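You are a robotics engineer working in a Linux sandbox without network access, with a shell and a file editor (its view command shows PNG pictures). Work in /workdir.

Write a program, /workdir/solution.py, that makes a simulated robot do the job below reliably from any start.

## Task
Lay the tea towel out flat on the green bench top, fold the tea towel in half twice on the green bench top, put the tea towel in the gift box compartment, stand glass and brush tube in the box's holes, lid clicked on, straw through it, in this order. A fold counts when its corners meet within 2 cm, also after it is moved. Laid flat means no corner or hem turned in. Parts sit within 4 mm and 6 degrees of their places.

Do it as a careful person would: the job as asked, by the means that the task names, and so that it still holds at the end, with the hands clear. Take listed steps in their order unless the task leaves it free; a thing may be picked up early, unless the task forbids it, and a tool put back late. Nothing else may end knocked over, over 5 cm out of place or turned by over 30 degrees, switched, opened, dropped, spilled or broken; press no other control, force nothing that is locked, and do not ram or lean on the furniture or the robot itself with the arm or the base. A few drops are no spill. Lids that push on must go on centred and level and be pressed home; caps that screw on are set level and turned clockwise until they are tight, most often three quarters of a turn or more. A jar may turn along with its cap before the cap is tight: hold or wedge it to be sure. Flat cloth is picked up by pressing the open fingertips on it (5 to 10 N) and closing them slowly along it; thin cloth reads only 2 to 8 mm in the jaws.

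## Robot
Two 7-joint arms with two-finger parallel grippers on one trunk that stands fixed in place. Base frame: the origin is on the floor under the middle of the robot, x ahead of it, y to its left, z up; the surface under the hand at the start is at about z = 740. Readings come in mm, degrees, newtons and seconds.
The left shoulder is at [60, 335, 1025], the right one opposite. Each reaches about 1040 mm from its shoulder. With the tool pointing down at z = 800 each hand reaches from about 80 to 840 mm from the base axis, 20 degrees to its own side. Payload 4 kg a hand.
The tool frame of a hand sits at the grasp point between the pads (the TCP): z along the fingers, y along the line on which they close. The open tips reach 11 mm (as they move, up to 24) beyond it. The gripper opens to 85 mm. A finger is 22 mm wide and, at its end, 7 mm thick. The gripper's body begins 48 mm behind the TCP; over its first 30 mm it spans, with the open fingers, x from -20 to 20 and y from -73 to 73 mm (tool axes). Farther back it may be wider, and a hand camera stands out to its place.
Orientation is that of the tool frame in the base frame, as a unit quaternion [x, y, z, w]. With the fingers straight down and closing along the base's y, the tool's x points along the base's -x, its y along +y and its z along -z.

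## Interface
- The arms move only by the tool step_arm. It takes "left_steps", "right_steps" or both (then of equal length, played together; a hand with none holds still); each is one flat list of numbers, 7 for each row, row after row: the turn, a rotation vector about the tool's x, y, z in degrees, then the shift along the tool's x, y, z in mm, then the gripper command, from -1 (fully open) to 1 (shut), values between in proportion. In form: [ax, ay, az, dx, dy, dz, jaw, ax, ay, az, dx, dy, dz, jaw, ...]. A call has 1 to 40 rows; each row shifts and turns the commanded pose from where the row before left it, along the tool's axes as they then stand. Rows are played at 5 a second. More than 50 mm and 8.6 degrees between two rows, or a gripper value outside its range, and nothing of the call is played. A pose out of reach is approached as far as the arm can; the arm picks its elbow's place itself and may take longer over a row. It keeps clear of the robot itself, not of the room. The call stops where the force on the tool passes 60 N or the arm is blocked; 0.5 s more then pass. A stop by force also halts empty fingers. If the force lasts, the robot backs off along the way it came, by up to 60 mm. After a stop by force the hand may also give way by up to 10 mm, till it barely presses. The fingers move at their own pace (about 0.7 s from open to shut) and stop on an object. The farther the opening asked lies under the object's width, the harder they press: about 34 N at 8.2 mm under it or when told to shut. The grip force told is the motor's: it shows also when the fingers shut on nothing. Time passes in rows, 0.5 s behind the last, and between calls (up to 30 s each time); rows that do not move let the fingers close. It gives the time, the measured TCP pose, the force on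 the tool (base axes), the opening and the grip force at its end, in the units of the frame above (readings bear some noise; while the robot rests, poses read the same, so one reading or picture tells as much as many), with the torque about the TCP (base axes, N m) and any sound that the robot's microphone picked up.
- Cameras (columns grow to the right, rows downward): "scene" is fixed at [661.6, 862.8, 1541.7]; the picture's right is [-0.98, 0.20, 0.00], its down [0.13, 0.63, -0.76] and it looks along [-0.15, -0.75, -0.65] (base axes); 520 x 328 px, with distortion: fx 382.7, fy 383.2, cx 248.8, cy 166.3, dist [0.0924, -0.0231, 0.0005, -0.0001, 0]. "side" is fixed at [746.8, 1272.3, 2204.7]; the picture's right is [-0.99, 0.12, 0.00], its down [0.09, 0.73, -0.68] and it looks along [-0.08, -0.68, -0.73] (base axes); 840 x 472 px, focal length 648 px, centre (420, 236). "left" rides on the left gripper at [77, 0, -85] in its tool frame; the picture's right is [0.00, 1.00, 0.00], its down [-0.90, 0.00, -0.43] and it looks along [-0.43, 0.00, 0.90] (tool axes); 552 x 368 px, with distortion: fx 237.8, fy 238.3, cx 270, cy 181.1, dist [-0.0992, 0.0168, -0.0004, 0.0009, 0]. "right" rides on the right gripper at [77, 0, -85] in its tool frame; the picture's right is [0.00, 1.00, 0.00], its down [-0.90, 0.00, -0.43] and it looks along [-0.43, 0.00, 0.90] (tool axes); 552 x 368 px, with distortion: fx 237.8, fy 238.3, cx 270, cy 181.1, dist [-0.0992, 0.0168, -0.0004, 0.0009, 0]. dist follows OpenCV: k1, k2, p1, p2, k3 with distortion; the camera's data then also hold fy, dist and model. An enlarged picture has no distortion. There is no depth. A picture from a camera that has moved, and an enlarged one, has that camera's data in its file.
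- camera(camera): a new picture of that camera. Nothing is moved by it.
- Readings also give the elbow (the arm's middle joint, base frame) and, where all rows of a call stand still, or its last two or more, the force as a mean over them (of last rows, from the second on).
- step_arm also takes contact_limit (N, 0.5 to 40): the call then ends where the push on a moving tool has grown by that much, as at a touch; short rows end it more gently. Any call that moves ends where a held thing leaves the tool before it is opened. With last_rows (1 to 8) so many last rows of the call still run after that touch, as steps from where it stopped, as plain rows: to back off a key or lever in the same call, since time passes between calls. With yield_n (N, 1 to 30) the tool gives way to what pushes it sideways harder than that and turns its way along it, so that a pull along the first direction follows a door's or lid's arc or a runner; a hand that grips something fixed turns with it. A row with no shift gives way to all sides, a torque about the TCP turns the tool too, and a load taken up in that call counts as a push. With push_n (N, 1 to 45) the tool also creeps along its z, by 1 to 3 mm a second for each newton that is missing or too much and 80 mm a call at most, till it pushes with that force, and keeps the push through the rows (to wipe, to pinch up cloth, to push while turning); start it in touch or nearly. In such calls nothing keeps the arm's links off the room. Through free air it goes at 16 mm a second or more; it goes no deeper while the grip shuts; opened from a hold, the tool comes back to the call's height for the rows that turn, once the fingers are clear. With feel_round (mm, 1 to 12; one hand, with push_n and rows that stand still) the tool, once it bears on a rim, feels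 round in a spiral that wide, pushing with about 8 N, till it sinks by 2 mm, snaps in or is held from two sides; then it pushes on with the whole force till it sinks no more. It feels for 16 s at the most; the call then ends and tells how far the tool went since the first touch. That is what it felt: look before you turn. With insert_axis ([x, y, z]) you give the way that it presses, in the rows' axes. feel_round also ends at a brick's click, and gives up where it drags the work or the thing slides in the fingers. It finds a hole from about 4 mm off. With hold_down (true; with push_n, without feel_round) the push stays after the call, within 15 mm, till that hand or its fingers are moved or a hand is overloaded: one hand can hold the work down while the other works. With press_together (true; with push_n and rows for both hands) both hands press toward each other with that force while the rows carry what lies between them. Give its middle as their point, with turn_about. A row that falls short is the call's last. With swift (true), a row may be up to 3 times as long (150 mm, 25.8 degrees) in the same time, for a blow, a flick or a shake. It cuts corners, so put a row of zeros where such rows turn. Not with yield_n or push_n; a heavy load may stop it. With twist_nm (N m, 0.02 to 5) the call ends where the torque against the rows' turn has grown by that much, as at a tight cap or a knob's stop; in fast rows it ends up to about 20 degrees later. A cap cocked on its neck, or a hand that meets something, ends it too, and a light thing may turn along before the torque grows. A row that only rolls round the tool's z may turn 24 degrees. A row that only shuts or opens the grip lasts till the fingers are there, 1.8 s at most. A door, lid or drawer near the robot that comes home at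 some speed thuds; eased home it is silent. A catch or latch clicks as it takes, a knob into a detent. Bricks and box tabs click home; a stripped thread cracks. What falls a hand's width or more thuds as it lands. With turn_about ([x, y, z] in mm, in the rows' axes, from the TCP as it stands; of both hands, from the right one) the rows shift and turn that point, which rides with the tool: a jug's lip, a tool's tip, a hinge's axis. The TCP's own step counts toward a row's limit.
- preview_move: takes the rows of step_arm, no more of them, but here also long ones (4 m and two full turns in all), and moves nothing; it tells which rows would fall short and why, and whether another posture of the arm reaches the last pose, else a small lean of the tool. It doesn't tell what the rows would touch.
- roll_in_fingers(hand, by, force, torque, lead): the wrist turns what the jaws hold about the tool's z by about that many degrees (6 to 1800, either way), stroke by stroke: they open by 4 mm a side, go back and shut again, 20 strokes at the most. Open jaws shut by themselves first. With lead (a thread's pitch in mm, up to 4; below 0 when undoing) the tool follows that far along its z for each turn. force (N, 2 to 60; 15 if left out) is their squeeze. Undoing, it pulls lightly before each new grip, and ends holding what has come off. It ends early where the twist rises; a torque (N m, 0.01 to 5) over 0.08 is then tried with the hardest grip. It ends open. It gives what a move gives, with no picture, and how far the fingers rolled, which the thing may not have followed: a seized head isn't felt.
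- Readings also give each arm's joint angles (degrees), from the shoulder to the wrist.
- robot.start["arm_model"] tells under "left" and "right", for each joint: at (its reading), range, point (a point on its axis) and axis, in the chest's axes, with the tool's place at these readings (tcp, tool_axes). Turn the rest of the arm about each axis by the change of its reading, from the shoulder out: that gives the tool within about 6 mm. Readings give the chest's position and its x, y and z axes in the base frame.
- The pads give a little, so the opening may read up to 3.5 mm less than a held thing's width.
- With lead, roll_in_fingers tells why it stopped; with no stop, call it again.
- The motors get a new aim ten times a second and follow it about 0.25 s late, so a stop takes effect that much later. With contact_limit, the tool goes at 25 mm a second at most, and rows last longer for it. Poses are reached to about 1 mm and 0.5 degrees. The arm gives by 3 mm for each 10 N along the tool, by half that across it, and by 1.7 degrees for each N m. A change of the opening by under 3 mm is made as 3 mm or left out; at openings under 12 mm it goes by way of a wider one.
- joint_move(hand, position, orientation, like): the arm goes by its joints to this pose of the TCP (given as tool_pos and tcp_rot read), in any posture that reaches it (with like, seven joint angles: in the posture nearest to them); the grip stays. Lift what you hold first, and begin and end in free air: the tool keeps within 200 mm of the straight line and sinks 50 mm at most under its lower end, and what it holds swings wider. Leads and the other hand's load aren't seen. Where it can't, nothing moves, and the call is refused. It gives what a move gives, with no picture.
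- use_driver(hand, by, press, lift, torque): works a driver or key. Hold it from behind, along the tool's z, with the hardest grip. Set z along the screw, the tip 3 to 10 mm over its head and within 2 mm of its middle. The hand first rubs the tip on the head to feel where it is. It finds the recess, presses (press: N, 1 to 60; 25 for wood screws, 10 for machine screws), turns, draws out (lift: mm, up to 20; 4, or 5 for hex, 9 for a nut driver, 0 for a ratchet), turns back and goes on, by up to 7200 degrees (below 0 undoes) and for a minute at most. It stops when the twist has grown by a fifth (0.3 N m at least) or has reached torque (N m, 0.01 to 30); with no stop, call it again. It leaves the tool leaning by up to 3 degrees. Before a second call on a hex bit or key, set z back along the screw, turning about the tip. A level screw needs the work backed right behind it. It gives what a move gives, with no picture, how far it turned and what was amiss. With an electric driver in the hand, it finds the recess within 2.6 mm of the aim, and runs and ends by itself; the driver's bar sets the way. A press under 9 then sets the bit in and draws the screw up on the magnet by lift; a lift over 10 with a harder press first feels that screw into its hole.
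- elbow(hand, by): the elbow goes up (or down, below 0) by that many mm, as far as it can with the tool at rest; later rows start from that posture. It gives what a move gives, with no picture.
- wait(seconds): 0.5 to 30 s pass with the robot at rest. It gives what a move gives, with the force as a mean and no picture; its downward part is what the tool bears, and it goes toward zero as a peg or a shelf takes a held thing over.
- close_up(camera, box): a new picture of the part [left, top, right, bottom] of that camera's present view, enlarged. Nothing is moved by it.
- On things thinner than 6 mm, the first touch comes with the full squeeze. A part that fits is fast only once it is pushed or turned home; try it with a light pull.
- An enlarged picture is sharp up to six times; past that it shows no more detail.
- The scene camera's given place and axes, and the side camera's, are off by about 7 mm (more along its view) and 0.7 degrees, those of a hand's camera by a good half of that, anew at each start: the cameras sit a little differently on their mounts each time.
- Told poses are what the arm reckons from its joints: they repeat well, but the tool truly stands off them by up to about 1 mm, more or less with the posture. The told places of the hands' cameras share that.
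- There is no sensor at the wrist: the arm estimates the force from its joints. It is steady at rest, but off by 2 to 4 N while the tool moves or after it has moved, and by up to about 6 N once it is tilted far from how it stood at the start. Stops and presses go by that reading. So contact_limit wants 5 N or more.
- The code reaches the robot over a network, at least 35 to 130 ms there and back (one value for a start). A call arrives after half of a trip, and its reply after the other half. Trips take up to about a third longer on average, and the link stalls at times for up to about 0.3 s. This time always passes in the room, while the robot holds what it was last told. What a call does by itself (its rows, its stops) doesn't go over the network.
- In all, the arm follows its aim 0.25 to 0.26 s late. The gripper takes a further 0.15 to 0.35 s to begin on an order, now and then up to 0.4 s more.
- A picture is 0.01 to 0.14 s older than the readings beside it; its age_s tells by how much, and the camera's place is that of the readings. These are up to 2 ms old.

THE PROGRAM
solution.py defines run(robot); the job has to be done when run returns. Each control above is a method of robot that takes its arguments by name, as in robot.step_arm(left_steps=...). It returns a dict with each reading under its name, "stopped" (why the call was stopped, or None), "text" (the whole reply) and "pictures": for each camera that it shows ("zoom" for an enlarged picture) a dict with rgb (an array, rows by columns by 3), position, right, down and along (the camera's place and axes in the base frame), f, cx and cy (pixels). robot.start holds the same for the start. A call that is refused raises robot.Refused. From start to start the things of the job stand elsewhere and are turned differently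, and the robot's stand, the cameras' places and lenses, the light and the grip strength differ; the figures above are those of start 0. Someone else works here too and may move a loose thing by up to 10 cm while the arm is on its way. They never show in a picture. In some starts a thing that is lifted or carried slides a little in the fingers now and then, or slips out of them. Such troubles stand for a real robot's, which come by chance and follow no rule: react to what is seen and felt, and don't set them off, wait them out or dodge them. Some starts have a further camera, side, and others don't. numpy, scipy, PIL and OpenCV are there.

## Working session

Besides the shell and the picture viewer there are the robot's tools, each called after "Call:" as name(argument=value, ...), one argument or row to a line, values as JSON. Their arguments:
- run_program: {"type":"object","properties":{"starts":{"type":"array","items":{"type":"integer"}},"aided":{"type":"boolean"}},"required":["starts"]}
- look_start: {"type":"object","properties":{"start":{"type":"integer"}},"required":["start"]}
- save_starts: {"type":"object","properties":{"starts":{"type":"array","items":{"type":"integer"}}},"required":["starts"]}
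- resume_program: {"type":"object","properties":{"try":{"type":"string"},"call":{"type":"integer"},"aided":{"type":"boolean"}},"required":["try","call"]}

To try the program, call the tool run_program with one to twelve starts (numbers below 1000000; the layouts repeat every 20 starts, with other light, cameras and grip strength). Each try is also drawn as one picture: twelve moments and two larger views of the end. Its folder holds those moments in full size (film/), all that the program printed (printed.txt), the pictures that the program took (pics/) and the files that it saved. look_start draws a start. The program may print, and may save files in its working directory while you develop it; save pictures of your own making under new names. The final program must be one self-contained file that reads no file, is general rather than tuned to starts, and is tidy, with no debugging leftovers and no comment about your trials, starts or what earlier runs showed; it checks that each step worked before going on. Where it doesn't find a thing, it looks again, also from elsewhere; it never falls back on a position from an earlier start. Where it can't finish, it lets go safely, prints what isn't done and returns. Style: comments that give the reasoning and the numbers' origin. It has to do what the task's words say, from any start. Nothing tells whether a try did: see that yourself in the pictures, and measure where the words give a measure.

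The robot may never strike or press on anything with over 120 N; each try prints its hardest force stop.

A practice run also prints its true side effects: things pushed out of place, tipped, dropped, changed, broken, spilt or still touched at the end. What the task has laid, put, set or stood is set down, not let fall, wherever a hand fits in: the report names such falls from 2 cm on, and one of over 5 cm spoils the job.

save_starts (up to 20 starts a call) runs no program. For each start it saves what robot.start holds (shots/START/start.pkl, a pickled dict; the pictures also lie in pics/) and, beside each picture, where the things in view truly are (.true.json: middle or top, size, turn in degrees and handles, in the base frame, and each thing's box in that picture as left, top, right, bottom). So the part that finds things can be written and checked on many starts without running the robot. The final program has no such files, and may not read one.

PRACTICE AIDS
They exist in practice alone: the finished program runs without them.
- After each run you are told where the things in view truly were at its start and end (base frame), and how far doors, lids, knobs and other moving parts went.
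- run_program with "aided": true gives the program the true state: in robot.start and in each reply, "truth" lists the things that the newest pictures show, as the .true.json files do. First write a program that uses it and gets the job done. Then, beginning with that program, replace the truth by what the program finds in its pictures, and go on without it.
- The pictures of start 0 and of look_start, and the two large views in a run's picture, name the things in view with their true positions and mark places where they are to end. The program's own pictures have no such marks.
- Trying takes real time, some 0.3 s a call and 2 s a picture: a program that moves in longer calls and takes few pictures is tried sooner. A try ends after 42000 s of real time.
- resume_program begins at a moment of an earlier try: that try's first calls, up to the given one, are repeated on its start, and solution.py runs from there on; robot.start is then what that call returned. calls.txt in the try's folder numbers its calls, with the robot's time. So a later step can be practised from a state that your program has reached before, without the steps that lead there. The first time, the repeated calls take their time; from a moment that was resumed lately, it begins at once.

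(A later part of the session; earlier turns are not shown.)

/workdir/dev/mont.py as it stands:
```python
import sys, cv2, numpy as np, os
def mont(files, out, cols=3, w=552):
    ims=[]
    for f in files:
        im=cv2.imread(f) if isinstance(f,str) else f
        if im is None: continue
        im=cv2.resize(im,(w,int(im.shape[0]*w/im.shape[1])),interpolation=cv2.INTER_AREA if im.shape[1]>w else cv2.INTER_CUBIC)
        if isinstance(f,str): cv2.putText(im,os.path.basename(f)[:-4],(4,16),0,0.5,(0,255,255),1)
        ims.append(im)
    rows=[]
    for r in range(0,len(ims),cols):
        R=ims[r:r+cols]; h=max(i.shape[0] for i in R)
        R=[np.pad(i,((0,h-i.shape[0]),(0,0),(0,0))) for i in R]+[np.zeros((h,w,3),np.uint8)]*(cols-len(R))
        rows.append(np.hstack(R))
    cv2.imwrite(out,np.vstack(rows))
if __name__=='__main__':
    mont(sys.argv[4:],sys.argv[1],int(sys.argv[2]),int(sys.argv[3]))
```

View /workdir/v/m.png

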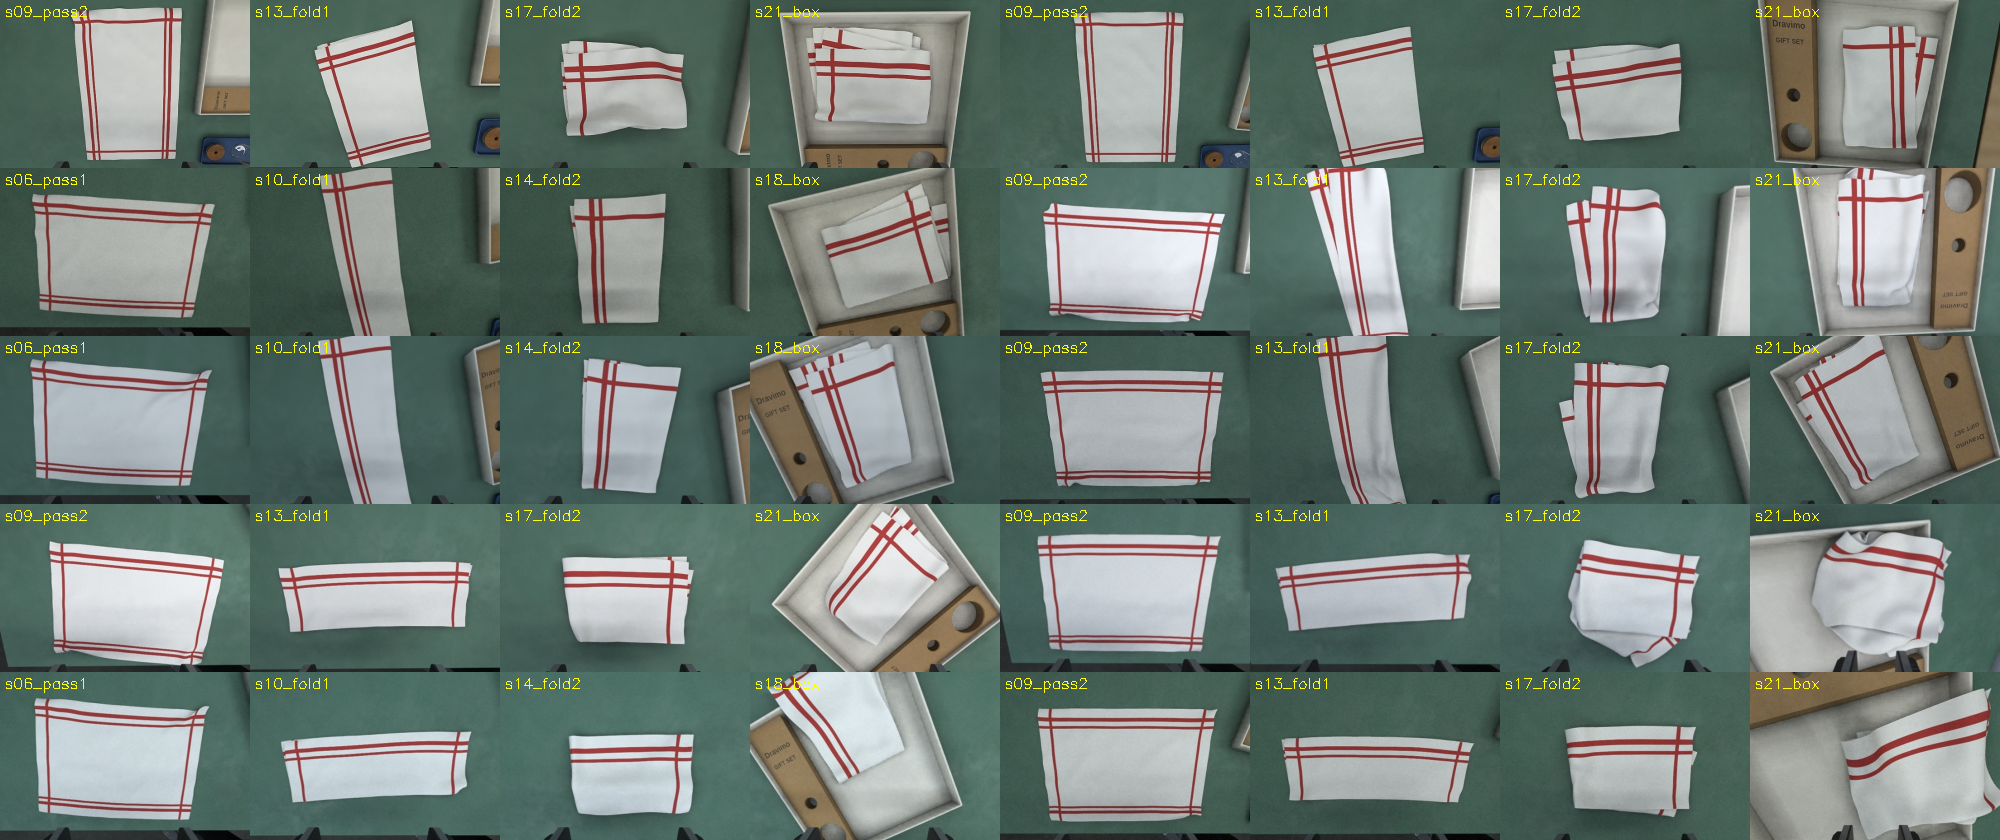

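```bash
cd /workdir
python3 dev/mont.py v/m.png 6 330 $(for i in 7 5 9 14 2 3 13 1 8; do ls runs/011_start$i/s*_diag.jpg runs/011_start$i/s*_pass1.jpg | sort; done) runs/011_start6/s*_f1_laid.jpg runs/011_start6/s*_f1_hang.jpg runs/011_start10/s*_f1_laid.jpg runs/011_start10/s*_f2_held.jpg shots/0/pics/000_side.png shots/4/pics/000_scene.png; for i in 7 5 9 14 2 3 13 1 8; do grep -A1 "^pass1" runs/011_start$i/log.txt | tail -1; done
```

```text
   towel [[352, 629, 741], [510, 562, 750], [439, 215, 741], [390, 205, 741]] open 0.6 top 769.0 sides [171, 354, 50, 425] diag 423 376
   towel [[284, 632, 741], [566, 648, 743], [512, 234, 741], [371, 210, 741]] open 0.8 top 773.0 sides [282, 417, 143, 430] diag 458 479
   towel [[310, 725, 741], [587, 680, 741], [589, 295, 753], [303, 291, 741]] open 0.93 top 765.0 sides [280, 385, 286, 434] diag 512 481
   towel [[319, 676, 741], [609, 699, 748], [470, 300, 741], [423, 289, 741]] open 0.77 top 763.0 sides [290, 422, 48, 400] diag 405 450
   towel [[298, 735, 741], [583, 763, 745], [607, 339, 741], [393, 324, 741]] open 0.91 top 770.0 sides [286, 424, 214, 421] diag 502 478
   towel [[286, 761, 741], [553, 732, 741], [565, 325, 741], [296, 326, 741]] open 0.92 top 762.0 sides [268, 407, 269, 435] diag 517 480
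   towel [[284, 734, 741], [568, 717, 741], [553, 302, 755], [313, 303, 741]] open 0.89 top 764.0 sides [284, 415, 240, 431] diag 509 486
   towel [[304, 664, 741], [571, 612, 741], [544, 195, 742], [258, 232, 741]] open 0.98 top 759.0 sides [272, 417, 288, 434] diag 526 492
   towel [[282, 700, 741], [568, 671, 745], [545, 243, 743], [262, 271, 754]] open 0.99 top 754.0 sides [287, 428, 284, 429] diag 527 503
```

View /workdir/v/m.png

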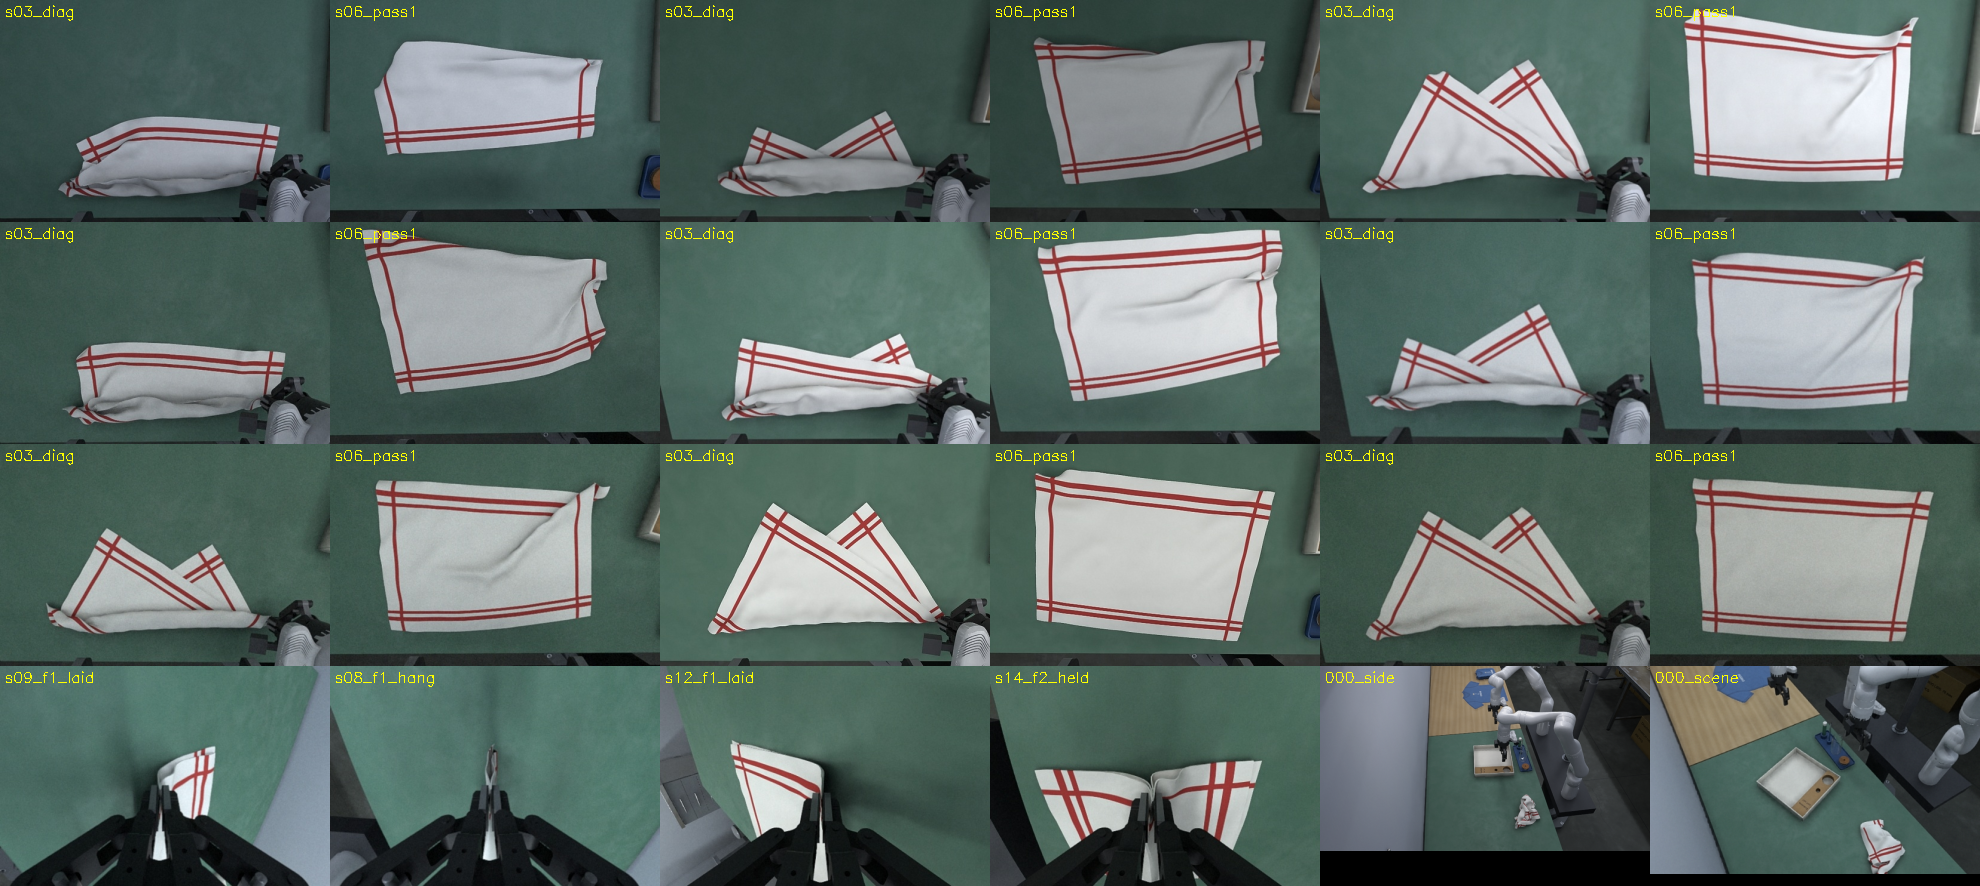

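```bash
cd /workdir; grep -H -E "^LONG|^diag \[|^   tip " runs/011_start*/log.txt | cut -c1-200; cat dev/rect.py; ls shots/*/pics | grep -c side; python3 - <<'E'
import cv2,glob
ims=[]
for f in sorted(glob.glob('shots/*/pics/000_side.png'))[:4]:
    ims.append(cv2.imread(f)); print(f)
import numpy as np
cv2.imwrite('v/m.png',np.vstack([np.hstack(ims[:2]),np.hstack(ims[2:4])]))
E
```

```text
runs/011_start1/log.txt:   tip [[734, 768, 792], [614, 553, 765], [373, 399, 741], [579, 514, 741]] tips [[727, 753, 769], [387, 252, 934]]
runs/011_start1/log.txt:LONG 518.7
runs/011_start1/log.txt:diag [(2.2, 22.1, [0.1, -1.2], -64), (2.2, 22.0, [0.2, 0.6], 34)]
runs/011_start10/log.txt:   tip [[739, 777, 797], [626, 649, 741], [525, 325, 753], [555, 553, 741]] tips [[728, 756, 770], [388, 251, 932]]
runs/011_start10/log.txt:LONG 502.0
runs/011_start10/log.txt:diag [(1.8, 42.2, [1.2, 2.0], -48), (1.8, 41.3, [-1.2, 2.5], 35)]
runs/011_start12/log.txt:   tip [[730, 809, 787], [630, 656, 741], [430, 392, 741], [579, 515, 741]] tips [[725, 797, 765], [389, 251, 934]]
runs/011_start12/log.txt:LONG 515.8
runs/011_start12/log.txt:diag [(1.5, 27.8, [-1.4, 0.4], -51), (2.1, 27.9, [1.4, 1.3], 33)]
runs/011_start13/log.txt:   tip [[734, 819, 788], [643, 609, 741], [512, 399, 741], [531, 592, 741]] tips [[728, 805, 768], [386, 252, 934]]
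runs/011_start13/log.txt:LONG 477.4
runs/011_start13/log.txt:diag [(4.4, 25.5, [-1.7, -1.7], -40), (3.1, 7.1, [1.4, 1.2], 30)]
runs/011_start14/log.txt:   tip [[735, 817, 783], [658, 713, 742], [509, 448, 741], [487, 579, 741]] tips [[727, 804, 767], [385, 251, 933]]
runs/011_start14/log.txt:LONG 434.7
runs/011_start14/log.txt:diag [(2.3, 37.0, [-0.3, -0.4], -48), (2.7, 16.6, [3.3, -2.3], 27)]
runs/011_start2/log.txt:   tip [[737, 819, 784], [702, 676, 741], [488, 480, 741], [484, 608, 742]] tips [[727, 805, 768], [383, 254, 933]]
runs/011_start2/log.txt:LONG 422.8
runs/011_start2/log.txt:diag [(3.2, 7.7, [-0.5, -0.8], -44), (2.4, 36.1, [0.2, -1.3], 24)]
runs/011_start3/log.txt:   tip [[734, 820, 781], [652, 745, 741], [509, 397, 741], [433, 602, 741]] tips [[725, 806, 768], [385, 253, 934]]
runs/011_start3/log.txt:LONG 480.8
runs/011_start3/log.txt:diag [(2.9, 12.5, [-0.3, 0.1], -42), (2.0, 34.1, [-1.1, 1.5], 27)]
runs/011_start5/log.txt:   tip [[733, 799, 791], [635, 660, 744], [524, 386, 741], [456, 581, 741]] tips [[724, 782, 766], [387, 251, 933]]
runs/011_start5/log.txt:LONG 465.6
runs/011_start5/log.txt:diag [(2.1, 34.9, [-1.6, -0.6], -48), (2.7, 16.0, [0.1, 3.0], 32)]
runs/011_start6/log.txt:   tip [[739, 823, 789], [652, 716, 741], [460, 430, 741], [469, 618, 741]] tips [[728, 804, 769], [384, 253, 934]]
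runs/011_start6/log.txt:LONG 484.3
runs/011_start6/log.txt:diag [(2.8, 11.5, [0.7, -1.8], -45), (2.1, 35.5, [-0.2, 0.1], 30)]
runs/011_start7/log.txt:   tip [[735, 768, 785], [675, 625, 741], [533, 368, 741], [440, 502, 741]] tips [[727, 753, 767], [387, 251, 935]]
runs/011_start7/log.txt:LONG 450.3
runs/011_start7/log.txt:diag [(2.8, 32.7, [-0.4, -0.6], -54), (3.2, 8.1, [-1.7, 3.1], 35)]
runs/011_start8/log.txt:   tip [[732, 817, 796], [626, 601, 741], [436, 391, 741], [552, 528, 741]] tips [[728, 804, 768], [389, 251, 934]]
runs/011_start8/log.txt:LONG 521.6
runs/011_start8/log.txt:diag [(1.5, 27.6, [-2.0, -0.7], -48), (2.0, 9.8, [0.2, 0.0], 32)]
runs/011_start9/log.txt:   tip [[734, 820, 781], [570, 623, 755], [485, 402, 744], [475, 577, 741]] tips [[727, 806, 767], [387, 251, 934]]
runs/011_start9/log.txt:LONG 487.9
runs/011_start9/log.txt:diag [(2.1, 23.9, [-0.4, -0.8], -40), (2.4, 23.6, [-0.1, 1.0], 28)]
import json, cv2, numpy as np
def load(f):
    p = {k: (np.array(v, float) if isinstance(v, list) else v) for k, v in json.load(open(f[:-4] + '.json')).items()}
    p['rgb'] = cv2.imread(f)[:, :, ::-1]; return p
def project(pic, P):
    d = np.asarray(P, float) - pic['position']; z = d @ pic['along']
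    x, y = d @ pic['right'] / z, d @ pic['down'] / z
    k = pic.get('dist', np.zeros(5)); r2 = x * x + y * y; g = 1 + k[0] * r2 + k[1] * r2 * r2
    return np.stack([pic['cx'] + pic['f'] * x * g, pic['cy'] + pic.get('fy', pic['f']) * y * g], -1)
def rect(pic, x0=200, x1=720, y0=130, y1=780, s=1, z=742):
    """top view: up = +x, left = +y"""
    X, Y = np.meshgrid(np.arange(x1, x0, -s), np.arange(y1, y0, -s), indexing='ij')
    uv = project(pic, np.stack([X, Y, np.full_like(X, z)], -1)).astype(np.float32)
    return cv2.remap(np.ascontiguousarray(pic['rgb']), uv[..., 0], uv[..., 1], cv2.INTER_CUBIC)
60
shots/0/pics/000_side.png
shots/1/pics/000_side.png
shots/10/pics/000_side.png
shots/11/pics/000_side.png
```

View /workdir/v/m.png

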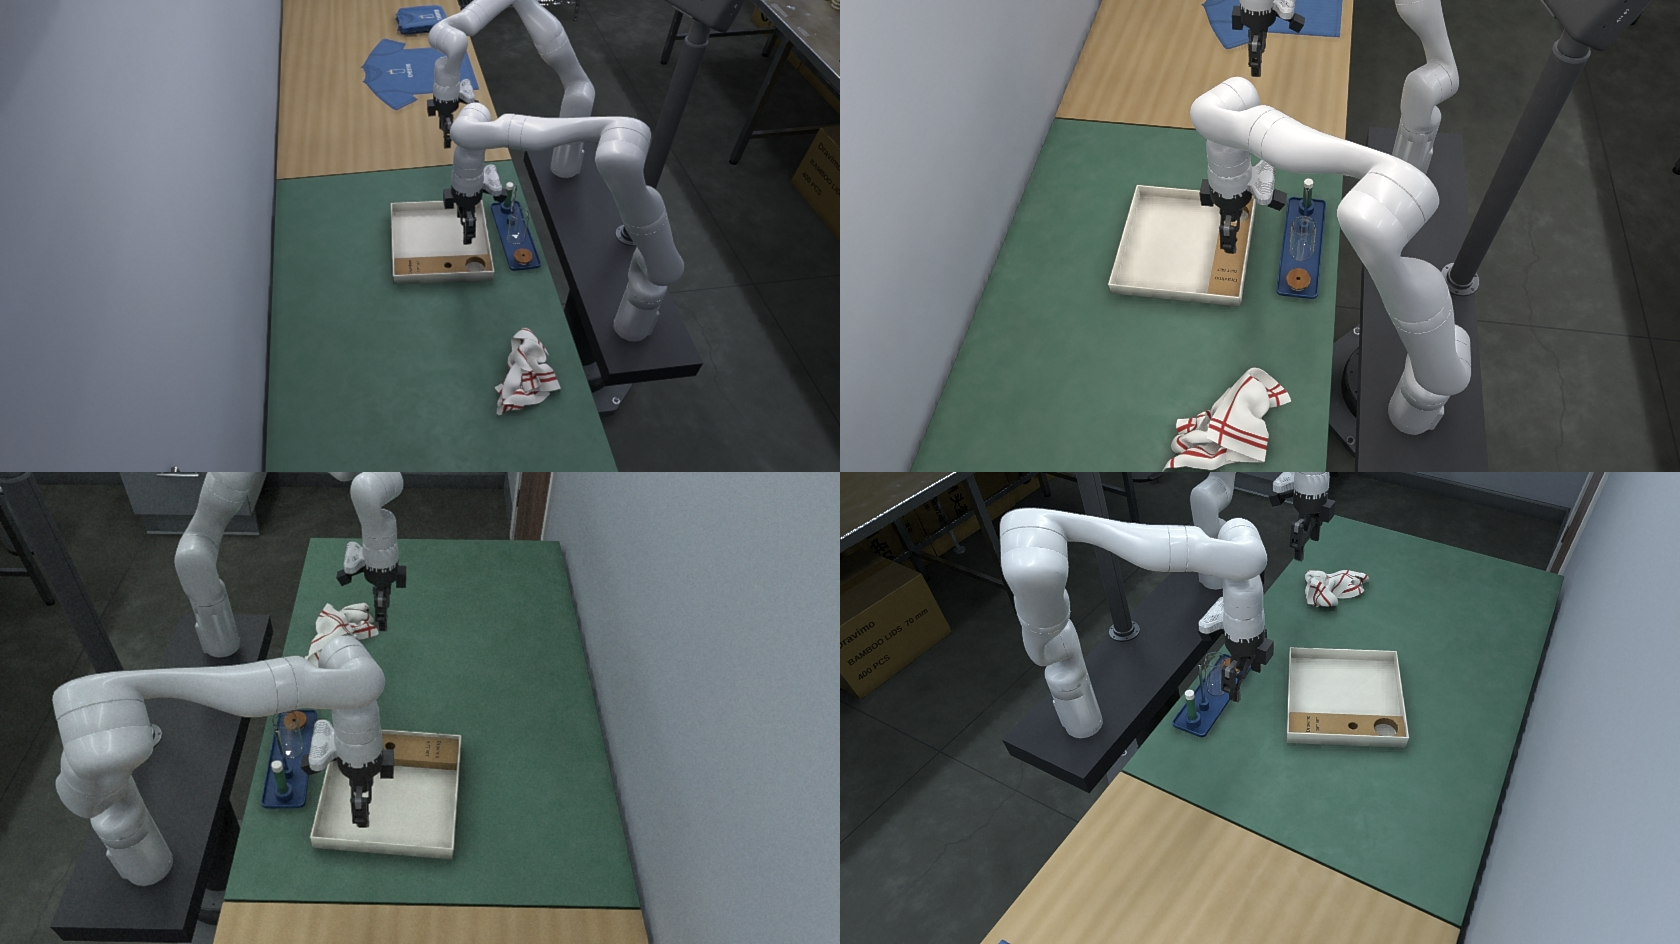

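```bash
cd /workdir; ls; ls dev; wc -l dev/*.py
```

```text
__pycache__
dev
pics
runs
shots
solution.py
start0
v
base.py
cloth.py
dry5.py
dry6.py
dry8.py
exp2.py
exp3.py
exp4.py
exp5.py
exp6.py
exp7.py
exp8.py
fake.py
kin.py
mont.py
rect.py
sum4.sh
  120 dev/base.py
  142 dev/cloth.py
   17 dev/dry5.py
   20 dev/dry6.py
   29 dev/dry8.py
   98 dev/exp2.py
   22 dev/exp3.py
  138 dev/exp4.py
   33 dev/exp5.py
   88 dev/exp6.py
   98 dev/exp7.py
  151 dev/exp8.py
   30 dev/fake.py
   38 dev/kin.py
   17 dev/mont.py
   14 dev/rect.py
 1055 total
```

```bash
cd /workdir; cat dev/base.py dev/cloth.py
```

```text
import numpy as np, cv2, pickle, time
from scipy.spatial.transform import Rotation as Rot
T0 = time.time()
LOG = []
def log(*a):
    s = ' '.join(str(np.round(x, 1).tolist()) if isinstance(x, (np.ndarray, float)) else str(x) for x in a)
    with open('log.txt', 'a') as f: f.write(s + '\n')
SH = {'left': np.array([60., 335, 1025]), 'right': np.array([60., -335, 1025])}
def orient(yaw, lx=0, ly=0):
    return Rot.from_rotvec([ly, -lx, 0], degrees=True) * Rot.from_euler('z', yaw, degrees=True) * Rot.from_quat([0, 1, 0, 0])
def unit(v): v = np.asarray(v, float); return v / (np.linalg.norm(v) + 1e-9)
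def dirv(a): return np.array([np.cos(np.radians(a)), np.sin(np.radians(a))])
def ang(v): return np.degrees(np.arctan2(v[1], v[0]))
def tip(w):
    s = (w / 2 - 5.5) / 57.15
    return 24 - 57.15 * (1 - np.sqrt(1 - s * s))
def jw(w): return float(np.clip(1 - 2 * w / 85, -1, 1))
def lean_for(h, p, d=None, least=0, reach=705):
    p = np.asarray(p, float)
    d = unit((p - SH[h])[:2]) if d is None else unit(d)
    best = (1e9, 0)
    for t in range(least, 70):
        w = p - 309.5 * orient(0, *(t * d)).apply([0, 0, 1])
        r = np.linalg.norm(w - SH[h])
        if r < reach: return t * d
        best = min(best, (r, t))
    return best[1] * d
def aim(h, p, yaw, d=None, least=0, w=None):
    return np.array([*p, yaw, *lean_for(h, p, d, least), np.nan if w is None else w], float)

class Arms:
    """aim: x y z yaw lx ly width"""
    def __init__(s, robot):
        s.r = robot; s.last = robot.start; s.cmd = {}; s.at = {}
        for h in SH:
            s.at[h] = np.array([0, 0, 0, 0, 0, 0, s.last[h + '_gripper_width']], float)
            if s.at[h][6] < 10: s.at[h][6] = 0
            s.sync(h)
            q = s.last[h + '_joint angles']
            s.at[h][3] = s.near(s.at[h][3], 150 - q[6] + 20 if h == 'left' else -150 + q[6] + 20)
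    @staticmethod
    def near(a, b): return b + (a - b + 180) % 360 - 180
    def pos(s, h): return np.array(s.last[h + '_tool_pos'], float)
    def rot(s, h): return Rot.from_quat(s.last[h + '_tcp_rot'])
    def sync(s, h):
        R = s.rot(h); z = R.apply([0, 0, 1])
        l = unit(z[:2]) * np.degrees(np.arccos(np.clip(-z[2], -1, 1)))
        y = (R * orient(0).inv()); y = Rot.from_rotvec([l[1], -l[0], 0], degrees=True).inv() * y
        s.at[h] = np.array([*s.pos(h), s.near(y.as_rotvec(degrees=True)[2], s.at[h][3]), *l, s.at[h][6]])
    def move(s, v=45, hold=0, keep=False, **kw):
        paths = {h: np.atleast_2d(np.array(kw.pop(h), float)) for h in SH if h in kw}
        rows = {h: [s.at[h]] for h in paths}
        for k in range(max(len(P) for P in paths.values())):
            goal = {h: np.where(np.isnan(P[min(k, len(P) - 1)]), rows[h][-1], P[min(k, len(P) - 1)]) for h, P in paths.items()}
            vk = v[k] if np.ndim(v) else v
            n = 1
            for h, g in goal.items():
                d = g - rows[h][-1]
                n = max(n, np.linalg.norm(d[:3]) / vk, np.linalg.norm(d[3:6]) / 8.0)
            n = int(np.ceil(n - 1e-6))
            for h, g in goal.items():
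                a = rows[h][-1]
                rows[h] += [a + (g - a) * i / n for i in range(1, n + 1)]
        for h in rows: rows[h] += [rows[h][-1]] * hold
        N = len(rows[h]) - 1
        for a in range(0, N, 40):
            args = {}
            for h, P in rows.items():
                out = []
                for p, q in zip(P[a:a + 40], P[a + 1:a + 41]):
                    Ri = orient(*p[3:6]).inv()
                    out += [*(Ri * orient(*q[3:6])).as_rotvec(degrees=True), *Ri.apply(q[:3] - p[:3]), jw(q[6])]
                args[h + '_steps'] = [float(x) for x in out]; s.at[h] = q.copy()
            s.last = s.r.step_arm(**args, **kw)
            if s.last['stopped']:
                log('  STOP', s.last['stopped'][:120]); break
        for h in rows:
            e = np.linalg.norm(s.pos(h) - s.at[h][:3])
            if e > 12 and not s.last['stopped']: log('  SHORT', h, e, s.last['text'][-300:].replace('\n', ' | '))
            if s.last['stopped'] or 'push_n' in kw or not keep or e > 12: s.sync(h)
        return s.last
    def rep(s, tag, *hs):
        r = s.last
        log(tag, 't', r['time_s'], 'real %.0f' % (time.time() - T0))
        for h in hs: log('     ', h, r[h + '_tool_pos'], 'F', r[h + '_wrist_force'], 'w', r[h + '_gripper_width'], r[h + '_grasp_force'], 'q', [int(x) for x in r[h + '_joint angles']])
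def truth(r):
    return {t['name']: t for t in r.get('truth', [])}
def tw(r):
    t = truth(r).get('tea towel')
    if t:
        c = np.array(t['own_corners'])
        log('   towel', c.astype(int).tolist(), 'open', str(t['lies_open']), 'top', t['top_z'], 'sides', [int(np.linalg.norm(c[i] - c[(i + 1) % 4])) for i in range(4)], 'diag', int(np.linalg.norm(c[0] - c[2])), int(np.linalg.norm(c[1] - c[3])))
        return c
BOXES = [[531, -40], [588, -17], [623, 77], [609, 68], [641, 29], [576, 6], [565, 40], [582, -35], [674, 14], [549, 41], [539, -145], [609, 45], [557, -10], [575, 54], [580, 7], [588, 94], [549, 87], [567, -2], [568, -12], [576, 83]]
def layout(T): return int(np.argmin(np.linalg.norm(np.array(BOXES) - T['gift box']['centre'][:2], axis=1)))

N = np.nan
def rel(A, h, dx=0, dy=0, dz=0, w=N):
    a = A.at[h].copy(); a[:3] += [dx, dy, dz]; a[6] = w
    return a
def project(pic, P):
    d = np.atleast_2d(P) - pic['position']
    x, y = d @ pic['right'] / (d @ pic['along']), d @ pic['down'] / (d @ pic['along'])
    k = pic.get('dist', np.zeros(5)); r2 = x * x + y * y; g = 1 + k[0] * r2 + k[1] * r2 * r2
    return np.stack([pic['cx'] + pic['f'] * x * g, pic['cy'] + pic.get('fy', pic['f']) * y * g], -1)
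def campic(A, h):
    R = A.rot(h)
    return dict(position=A.pos(h) + R.apply([77, 0, -85]), right=R.apply([0, 1, 0]), down=R.apply([-.9023, 0, -.4312]), along=R.apply([-.4312, 0, .9023]), f=237.8, cx=270, cy=181.1, dist=[-.0992, .0168])
def zoom(A, h, P, half=60):
    pic = campic(A, h); u, v = project(pic, P)[0]; s = max(46, 237.8 * half / np.linalg.norm(np.array(P) - pic['position']))
    u = np.clip(u, s, 551 - s); v = np.clip(v, s * 2 / 3, 367 - s * 2 / 3)
    return A.r.close_up(camera=h, box=[int(u - s), int(v - s * 2 / 3), int(u + s), int(v + s * 2 / 3)])
def save(name, r):
    p = list(r['pictures'].values())[0]
    cv2.imwrite(name + '.jpg', p['rgb'][:, :, ::-1]); return r
def top(A, c, z=1080):
    A.move(left=[c[0] + 34, c[1], z, 180, 25.5, 0, 85])
    return tw(A.r.camera(camera='left'))
def side(A):
    return tw(A.r.camera(camera='side'))
class Lost(Exception): pass
CFG = dict(W=58, ins=23, press=2.4, rel='soft', more=20, drag=90, conv=8, end='par', cend='perp')
def mv(A, **kw):
    r = A.move(**kw)
    if r['stopped']: raise Lost(r['stopped'])
    return r
def perp(u): return np.array([-u[1], u[0]])
def turn(v, a): c, s = dirv(a); return np.array([c * v[0] - s * v[1], s * v[0] + c * v[1]])
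def tip_aim(h, g, dz, yaw, w, lean=None, d=None, least=0):
    """aim that puts the lowest edge of the fingertips dz over the bench at g"""
    if lean is None: lean = lean_for(h, [g[0], g[1], 764 + dz], d, least)
    z = orient(yaw, *lean).apply([0, 0, 1]); t = np.radians(np.linalg.norm(lean))
    return np.array([*(np.array([g[0], g[1], 740 + dz + 9 * np.sin(t)]) - tip(w) * z), yaw, *lean, w])
def tip_at(A, h): return A.pos(h) + A.rot(h).apply([0, 0, tip(A.at[h][6])])
def along_tool(h, g, yaw):
    d = dirv(yaw); return d if d @ (np.asarray(g) - SH[h][:2]) > 0 else -d
def pinch(A, spots, tag, thick=0, rise=0):
    """spots: hand -> (start xy, end xy, yaw, opening)"""
    press = CFG['press'] - thick; n = int(np.ceil((max(s[3] for s in spots.values()) - 14) / 11.5))
    def L(h, f, dz, fj=None):
        g0, g1, yaw, W = spots[h]; wd = lambda f: W + (14 - W) * f if f <= 1 else 0
        side = np.linalg.norm(g1 - g0) > 15
        tilt = unit(g1 - g0) * (2 + np.degrees(rise / W)) if side else np.zeros(2)
        if side and np.linalg.norm(g1 - SH[h][:2]) > 715 and unit(g1 - g0) @ unit(g1 - SH[h][:2]) > 0.7:
            tilt = lean_for(h, [*g1, 764], g1 - g0, 2, 724); tilt *= min(1, 7 / np.linalg.norm(tilt))
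        lean = tilt + lean_for(h, np.array([*g1, 764]) - 309.5 * np.r_[np.radians(tilt), 0], along_tool(h, g0, yaw), reach=724)
        if CFG.get('apart'):
            o = unit(spots['left' if h == 'right' else 'right'][0] - g0) if len(spots) > 1 else np.zeros(2); lean = lean + o * max(0, CFG['apart'] - (lean - tilt) @ o)
        a = tip_aim(h, g0 + (g1 - g0) * min(1, (W - wd(f)) / (W - 4)), dz, yaw, wd(f), lean)
        a[2] += np.radians(np.linalg.norm(tilt)) * max(0, wd(f) / 2 - 9) * 0.6 if not rise else rise * (1 - 0.5 * wd(f) / W) - 0.8
        if fj is not None: a[6] = wd(fj)
        return a
    for k in range(3):
        A.move(v=[45, 30], keep=True, **{h: [L(h, 0, 55), L(h, 0, 9)] for h in spots})
        if not A.last['stopped'] and max(np.linalg.norm(A.pos(h) - L(h, 0, 9)[:3]) for h in spots) < 4: break
    A.move(v=6, keep=True, **{h: L(h, 0, -press) for h in spots}); f0 = {h: A.last[h + '_wrist_force'][2] for h in spots}; t0 = A.last['time_s']
    F = [*np.linspace(0, 1, n + 1), 2, 2]
    P = {h: [L(h, f, -press, fj) for f, fj in zip(F, F[1:])] + [L(h, 2, -press + 2), L(h, 2, 3), L(h, 2, 13), L(h, 2, 25)] for h in spots}
    for h in spots:
        d = spots[h][1] - spots[h][0]
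        if np.linalg.norm(d) > 15: P[h][0][:2] += 2.0 * unit(d)
        else:
            for i in range(n + 1): P[h][i][:2] += (2 if i == 0 else (-1) ** i) * dirv(spots[h][2])
    r2 = A.move(**P)
    if r2['stopped'] and 'left the tool' in r2['stopped']: r2 = A.move(**{h: [L(h, 2, 3), L(h, 2, 13), L(h, 2, 25)] for h in spots})
    ok = {h: 0.8 < r2[h + '_gripper_width'] < 25 for h in spots}
    for h in spots: log('PINCH', tag, h, 'OK' if ok[h] else 'MISS', 'W', spots[h][3], 'lean', A.at[h][4:6].round().astype(int).tolist(), 'F', f0[h], 'w', r2[h + '_gripper_width'], r2[h + '_grasp_force'], 'Fxy', r2[h + '_wrist_force'][:2], 'dt', round(r2['time_s'] - t0, 1))
    return ok
def grab(A, find, hands, tag, thick=0, rise=0):
    todo = list(hands); got = {}
    for k in range(3):
        spots = find(k); got.update({h: spots[h] for h in todo})
        ok = pinch(A, {h: spots[h] for h in todo}, tag, thick, rise)
        todo = [h for h in todo if not ok[h]]
        if not todo: return got
    raise Lost('no grip ' + tag)
def spot(p, e, n, kind, k, yaw):
    """p corner; e along the held hem; n into the cloth"""
    if kind == 'perp':
        W = 52 + 8 * k; g = p + CFG['side'] * e + (W / 2 - 6) * n; g1 = g + (W / 2 - 4) * n; d = e
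    else:
        ins, W = kind; g = p + (ins + 4 * k) * unit(e + n); d = e + n; g1 = g + CFG['conv'] * e; W = min(84, W + 8 * k)
    a = yaw + (ang(d) - yaw + 90) % 180 - 90
    return g, g1, a, W
def release(A, hs, under=0, how=None, back=None):
    how = how or CFG['rel']; G = {h: tip_at(A, h)[:2] for h in hs}
    def at(h, ww, dz, f=0, wj=None):
        a = A.at[h]; y = orient(*a[3:6]).apply([0, 1, 0])
        b = tip_aim(h, G[h] + (f * back[h] if back else 0), dz + under + abs(y[2]) * ww / 2, a[3], ww, a[4:6])
        if wj is not None: b[6] = wj
        return b
    if how == 'soft':
        z = CFG['drop']; P = {h: [at(h, 0, z + 5), at(h, 0, z), at(h, 0, z, 0, 34), at(h, 34, z + 1, .6), at(h, 34, z + 11, .6), at(h, 34, 40, .6), at(h, 34, 85, .6)] for h in hs}
    else:
        P = {h: [at(h, 0, 9), at(h, 0, 3), at(h, 0, -1), at(h, 0, -1, .1, 18), at(h, 18, -1, .35, 36), at(h, 36, -1, .7, 54), at(h, 54, -1, 1), at(h, 54, 0, 1.01), at(h, 54, 10, 1), at(h, 54, 40, 1), at(h, 54, 85, 1)] for h in hs}
    t = A.last['time_s']; A.move(**P); log('release', how, round(A.last['time_s'] - t, 1))
def view_aim(h, c, z, yaw=180, w=85):
    d = -dirv(yaw); R = orient(yaw, *(10 * d))
    return np.array([*(np.array([c[0], c[1], z]) - R.apply([77, 0, -85])), yaw, *(10 * d), w])
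NV = [0]
def shot(tag, r): NV[0] += 1; return save(f's{NV[0]:02d}_{tag}', r)
OPEN = [0]
def top(A, c, z, tag, **other):
    A.move(left=view_aim('left', c, z), **other)
    if A.last['stopped']: A.move(left=view_aim('left', c, z), **other)
    r = A.r.close_up(camera='left', box=[100, 0, 440, 226])
    log(tag, 't', A.last['time_s'], 'real %.0f' % (time.time() - T0))
    c = tw(shot(tag, r))
    if c is not None:
        OPEN[0] = truth(r)['tea towel']['lies_open']
        import json; json.dump(dict({k: np.asarray(v).tolist() for k, v in r['pictures']['zoom'].items() if k != 'rgb'}, corners=c.tolist()), open(f's{NV[0]:02d}_{tag}.json', 'w'))
    return c if c is not None else now(A)
def now(A, tag=None, cams=('left', 'right', 'scene')):
    for cam in cams:
        r = A.r.camera(camera=cam); t = truth(r).get('tea towel')
        if t:
            if tag: log('  ', tag, np.array(t['own_corners']).astype(int).tolist(), 'tips', [tip_at(A, h).round().astype(int).tolist() for h in SH]); shot(tag, r)
            return np.array(t['own_corners'])
def hands(A, tag): log(tag, [(A.last[h + '_gripper_width'], A.last[h + '_grasp_force'], A.last[h + '_wrist_force'][:2], int(A.last[h + '_joint angles'][6])) for h in SH])

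class Pair:
    """two hands on one hem; pose = middle xy, fingertip height, heading right->left, spacing"""
    def __init__(s, A):
        s.A = A; R, L = tip_at(A, 'right'), tip_at(A, 'left')
        a = ang(L - R); s.pose = np.array([*(R + L)[:2] / 2, (R[2] + L[2]) / 2 - 740, a, np.linalg.norm((L - R)[:2])])
        s.off = {h: A.at[h][3] - a for h in SH}
    def aims(s, p):
        return {h: tip_aim(h, p[:2] + sg * p[4] / 2 * dirv(p[3]), p[2], p[3] + s.off[h], 0) for h, sg in (('left', 1), ('right', -1))}
    def go(s, poses, v=45, hold=0):
        P = {h: [] for h in SH}; V = []
        for p, vv in zip(poses, v if np.ndim(v) else [v] * len(poses)):
            p = np.where(np.isnan(p), s.pose, p); d = p - s.pose
            n = int(np.ceil(max(1e-6, (np.linalg.norm(d[:3]) + abs(np.radians(d[3])) * p[4] / 2 + abs(d[4]) / 2) / vv, abs(d[3]) / 7)))
            for i in range(1, n + 1):
                for h, a in s.aims(s.pose + d * i / n).items(): P[h].append(a)
                V.append(49)
            s.pose = p
        return mv(s.A, v=V, hold=hold, **P)
def gaps(c, pairs): return [(c[i] - c[j])[:2].round().astype(int).tolist() for i, j in pairs]
def take_edge(A, find, side, kinds, yaws, tag, thick=0):
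    def spots(k):
        pR, pL = find(k); u = unit(pL - pR); n = side * perp(u)
        return {'right': spot(pR, u, n, kinds[0], k, yaws[0]), 'left': spot(pL, -u, n, kinds[1], k, yaws[1])}
    return grab(A, spots, SH, tag, thick)
def s_fold(A, pR, pL, length, M, a, tag, target, under, kind, hyst):
    """pick hem pR-pL (cloth to its left), fold so that the hem's middle ends at M with heading a"""
    got = take_edge(A, lambda k: (pR, pL), 1, (kind, kind), (-150, 150), tag)
    now(A, tag + '_held')
    P = Pair(A); D = P.pose[4] - 4; a0 = ang(pL - pR)
    offs = {h: turn(got[h][1] - p, -a0) + hyst * [sg, 1] for h, p, sg in (('right', pR, 1), ('left', pL, -1))}
    s = -perp(dirv(a)); ins = (offs['left'][1] + offs['right'][1]) / 2; Lg = length - ins; half = length / 2; n0 = perp(dirv(a0))
    pose = lambda ds, z: [*(M + ds * s), z, a, D]
    P.go([[*(P.pose[:2] + n0 * 0.25 * Lg), 0.55 * Lg, N, D], pose(CFG['drag'] + 20, Lg + 30)], v=38, hold=4); hands(A, 'hang'); now(A, tag + '_hang')
    laid = half + 15
    P.go([pose(CFG['drag'] - 70, Lg - 40), pose(-laid - 35, Lg - laid), pose(-half * 0.55 - ins / 2, half * 0.38), pose(-50 - ins, 40)], v=25); c = now(A, tag + '_near')
    tR, tL = target(c); a1 = ang(tL - tR)
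    gR, gL = tR + turn(offs['right'], a1), tL + turn(offs['left'], a1)
    P.go([[*(gR + gL) / 2, 16 + under, ang(gL - gR), min(D + 8, np.linalg.norm(gL - gR))]], v=15); hands(A, 'placed'); now(A, tag + '_over')
    release(A, SH, under, back={h: turn(got[h][0] - got[h][1], a - a0) for h in SH})
def stroke(A, g0, g1, dz, yaw, h='left'):
    T = lambda g, z: tip_aim(h, g, z, yaw, 0)
    A.move(v=[45, 30, 5, 4, 10, 45], **{h: [T(g0, 60), T(g0, 12), T(g0, dz), T(g1, dz), T(g1, 20), T(g1, 60)]})
```

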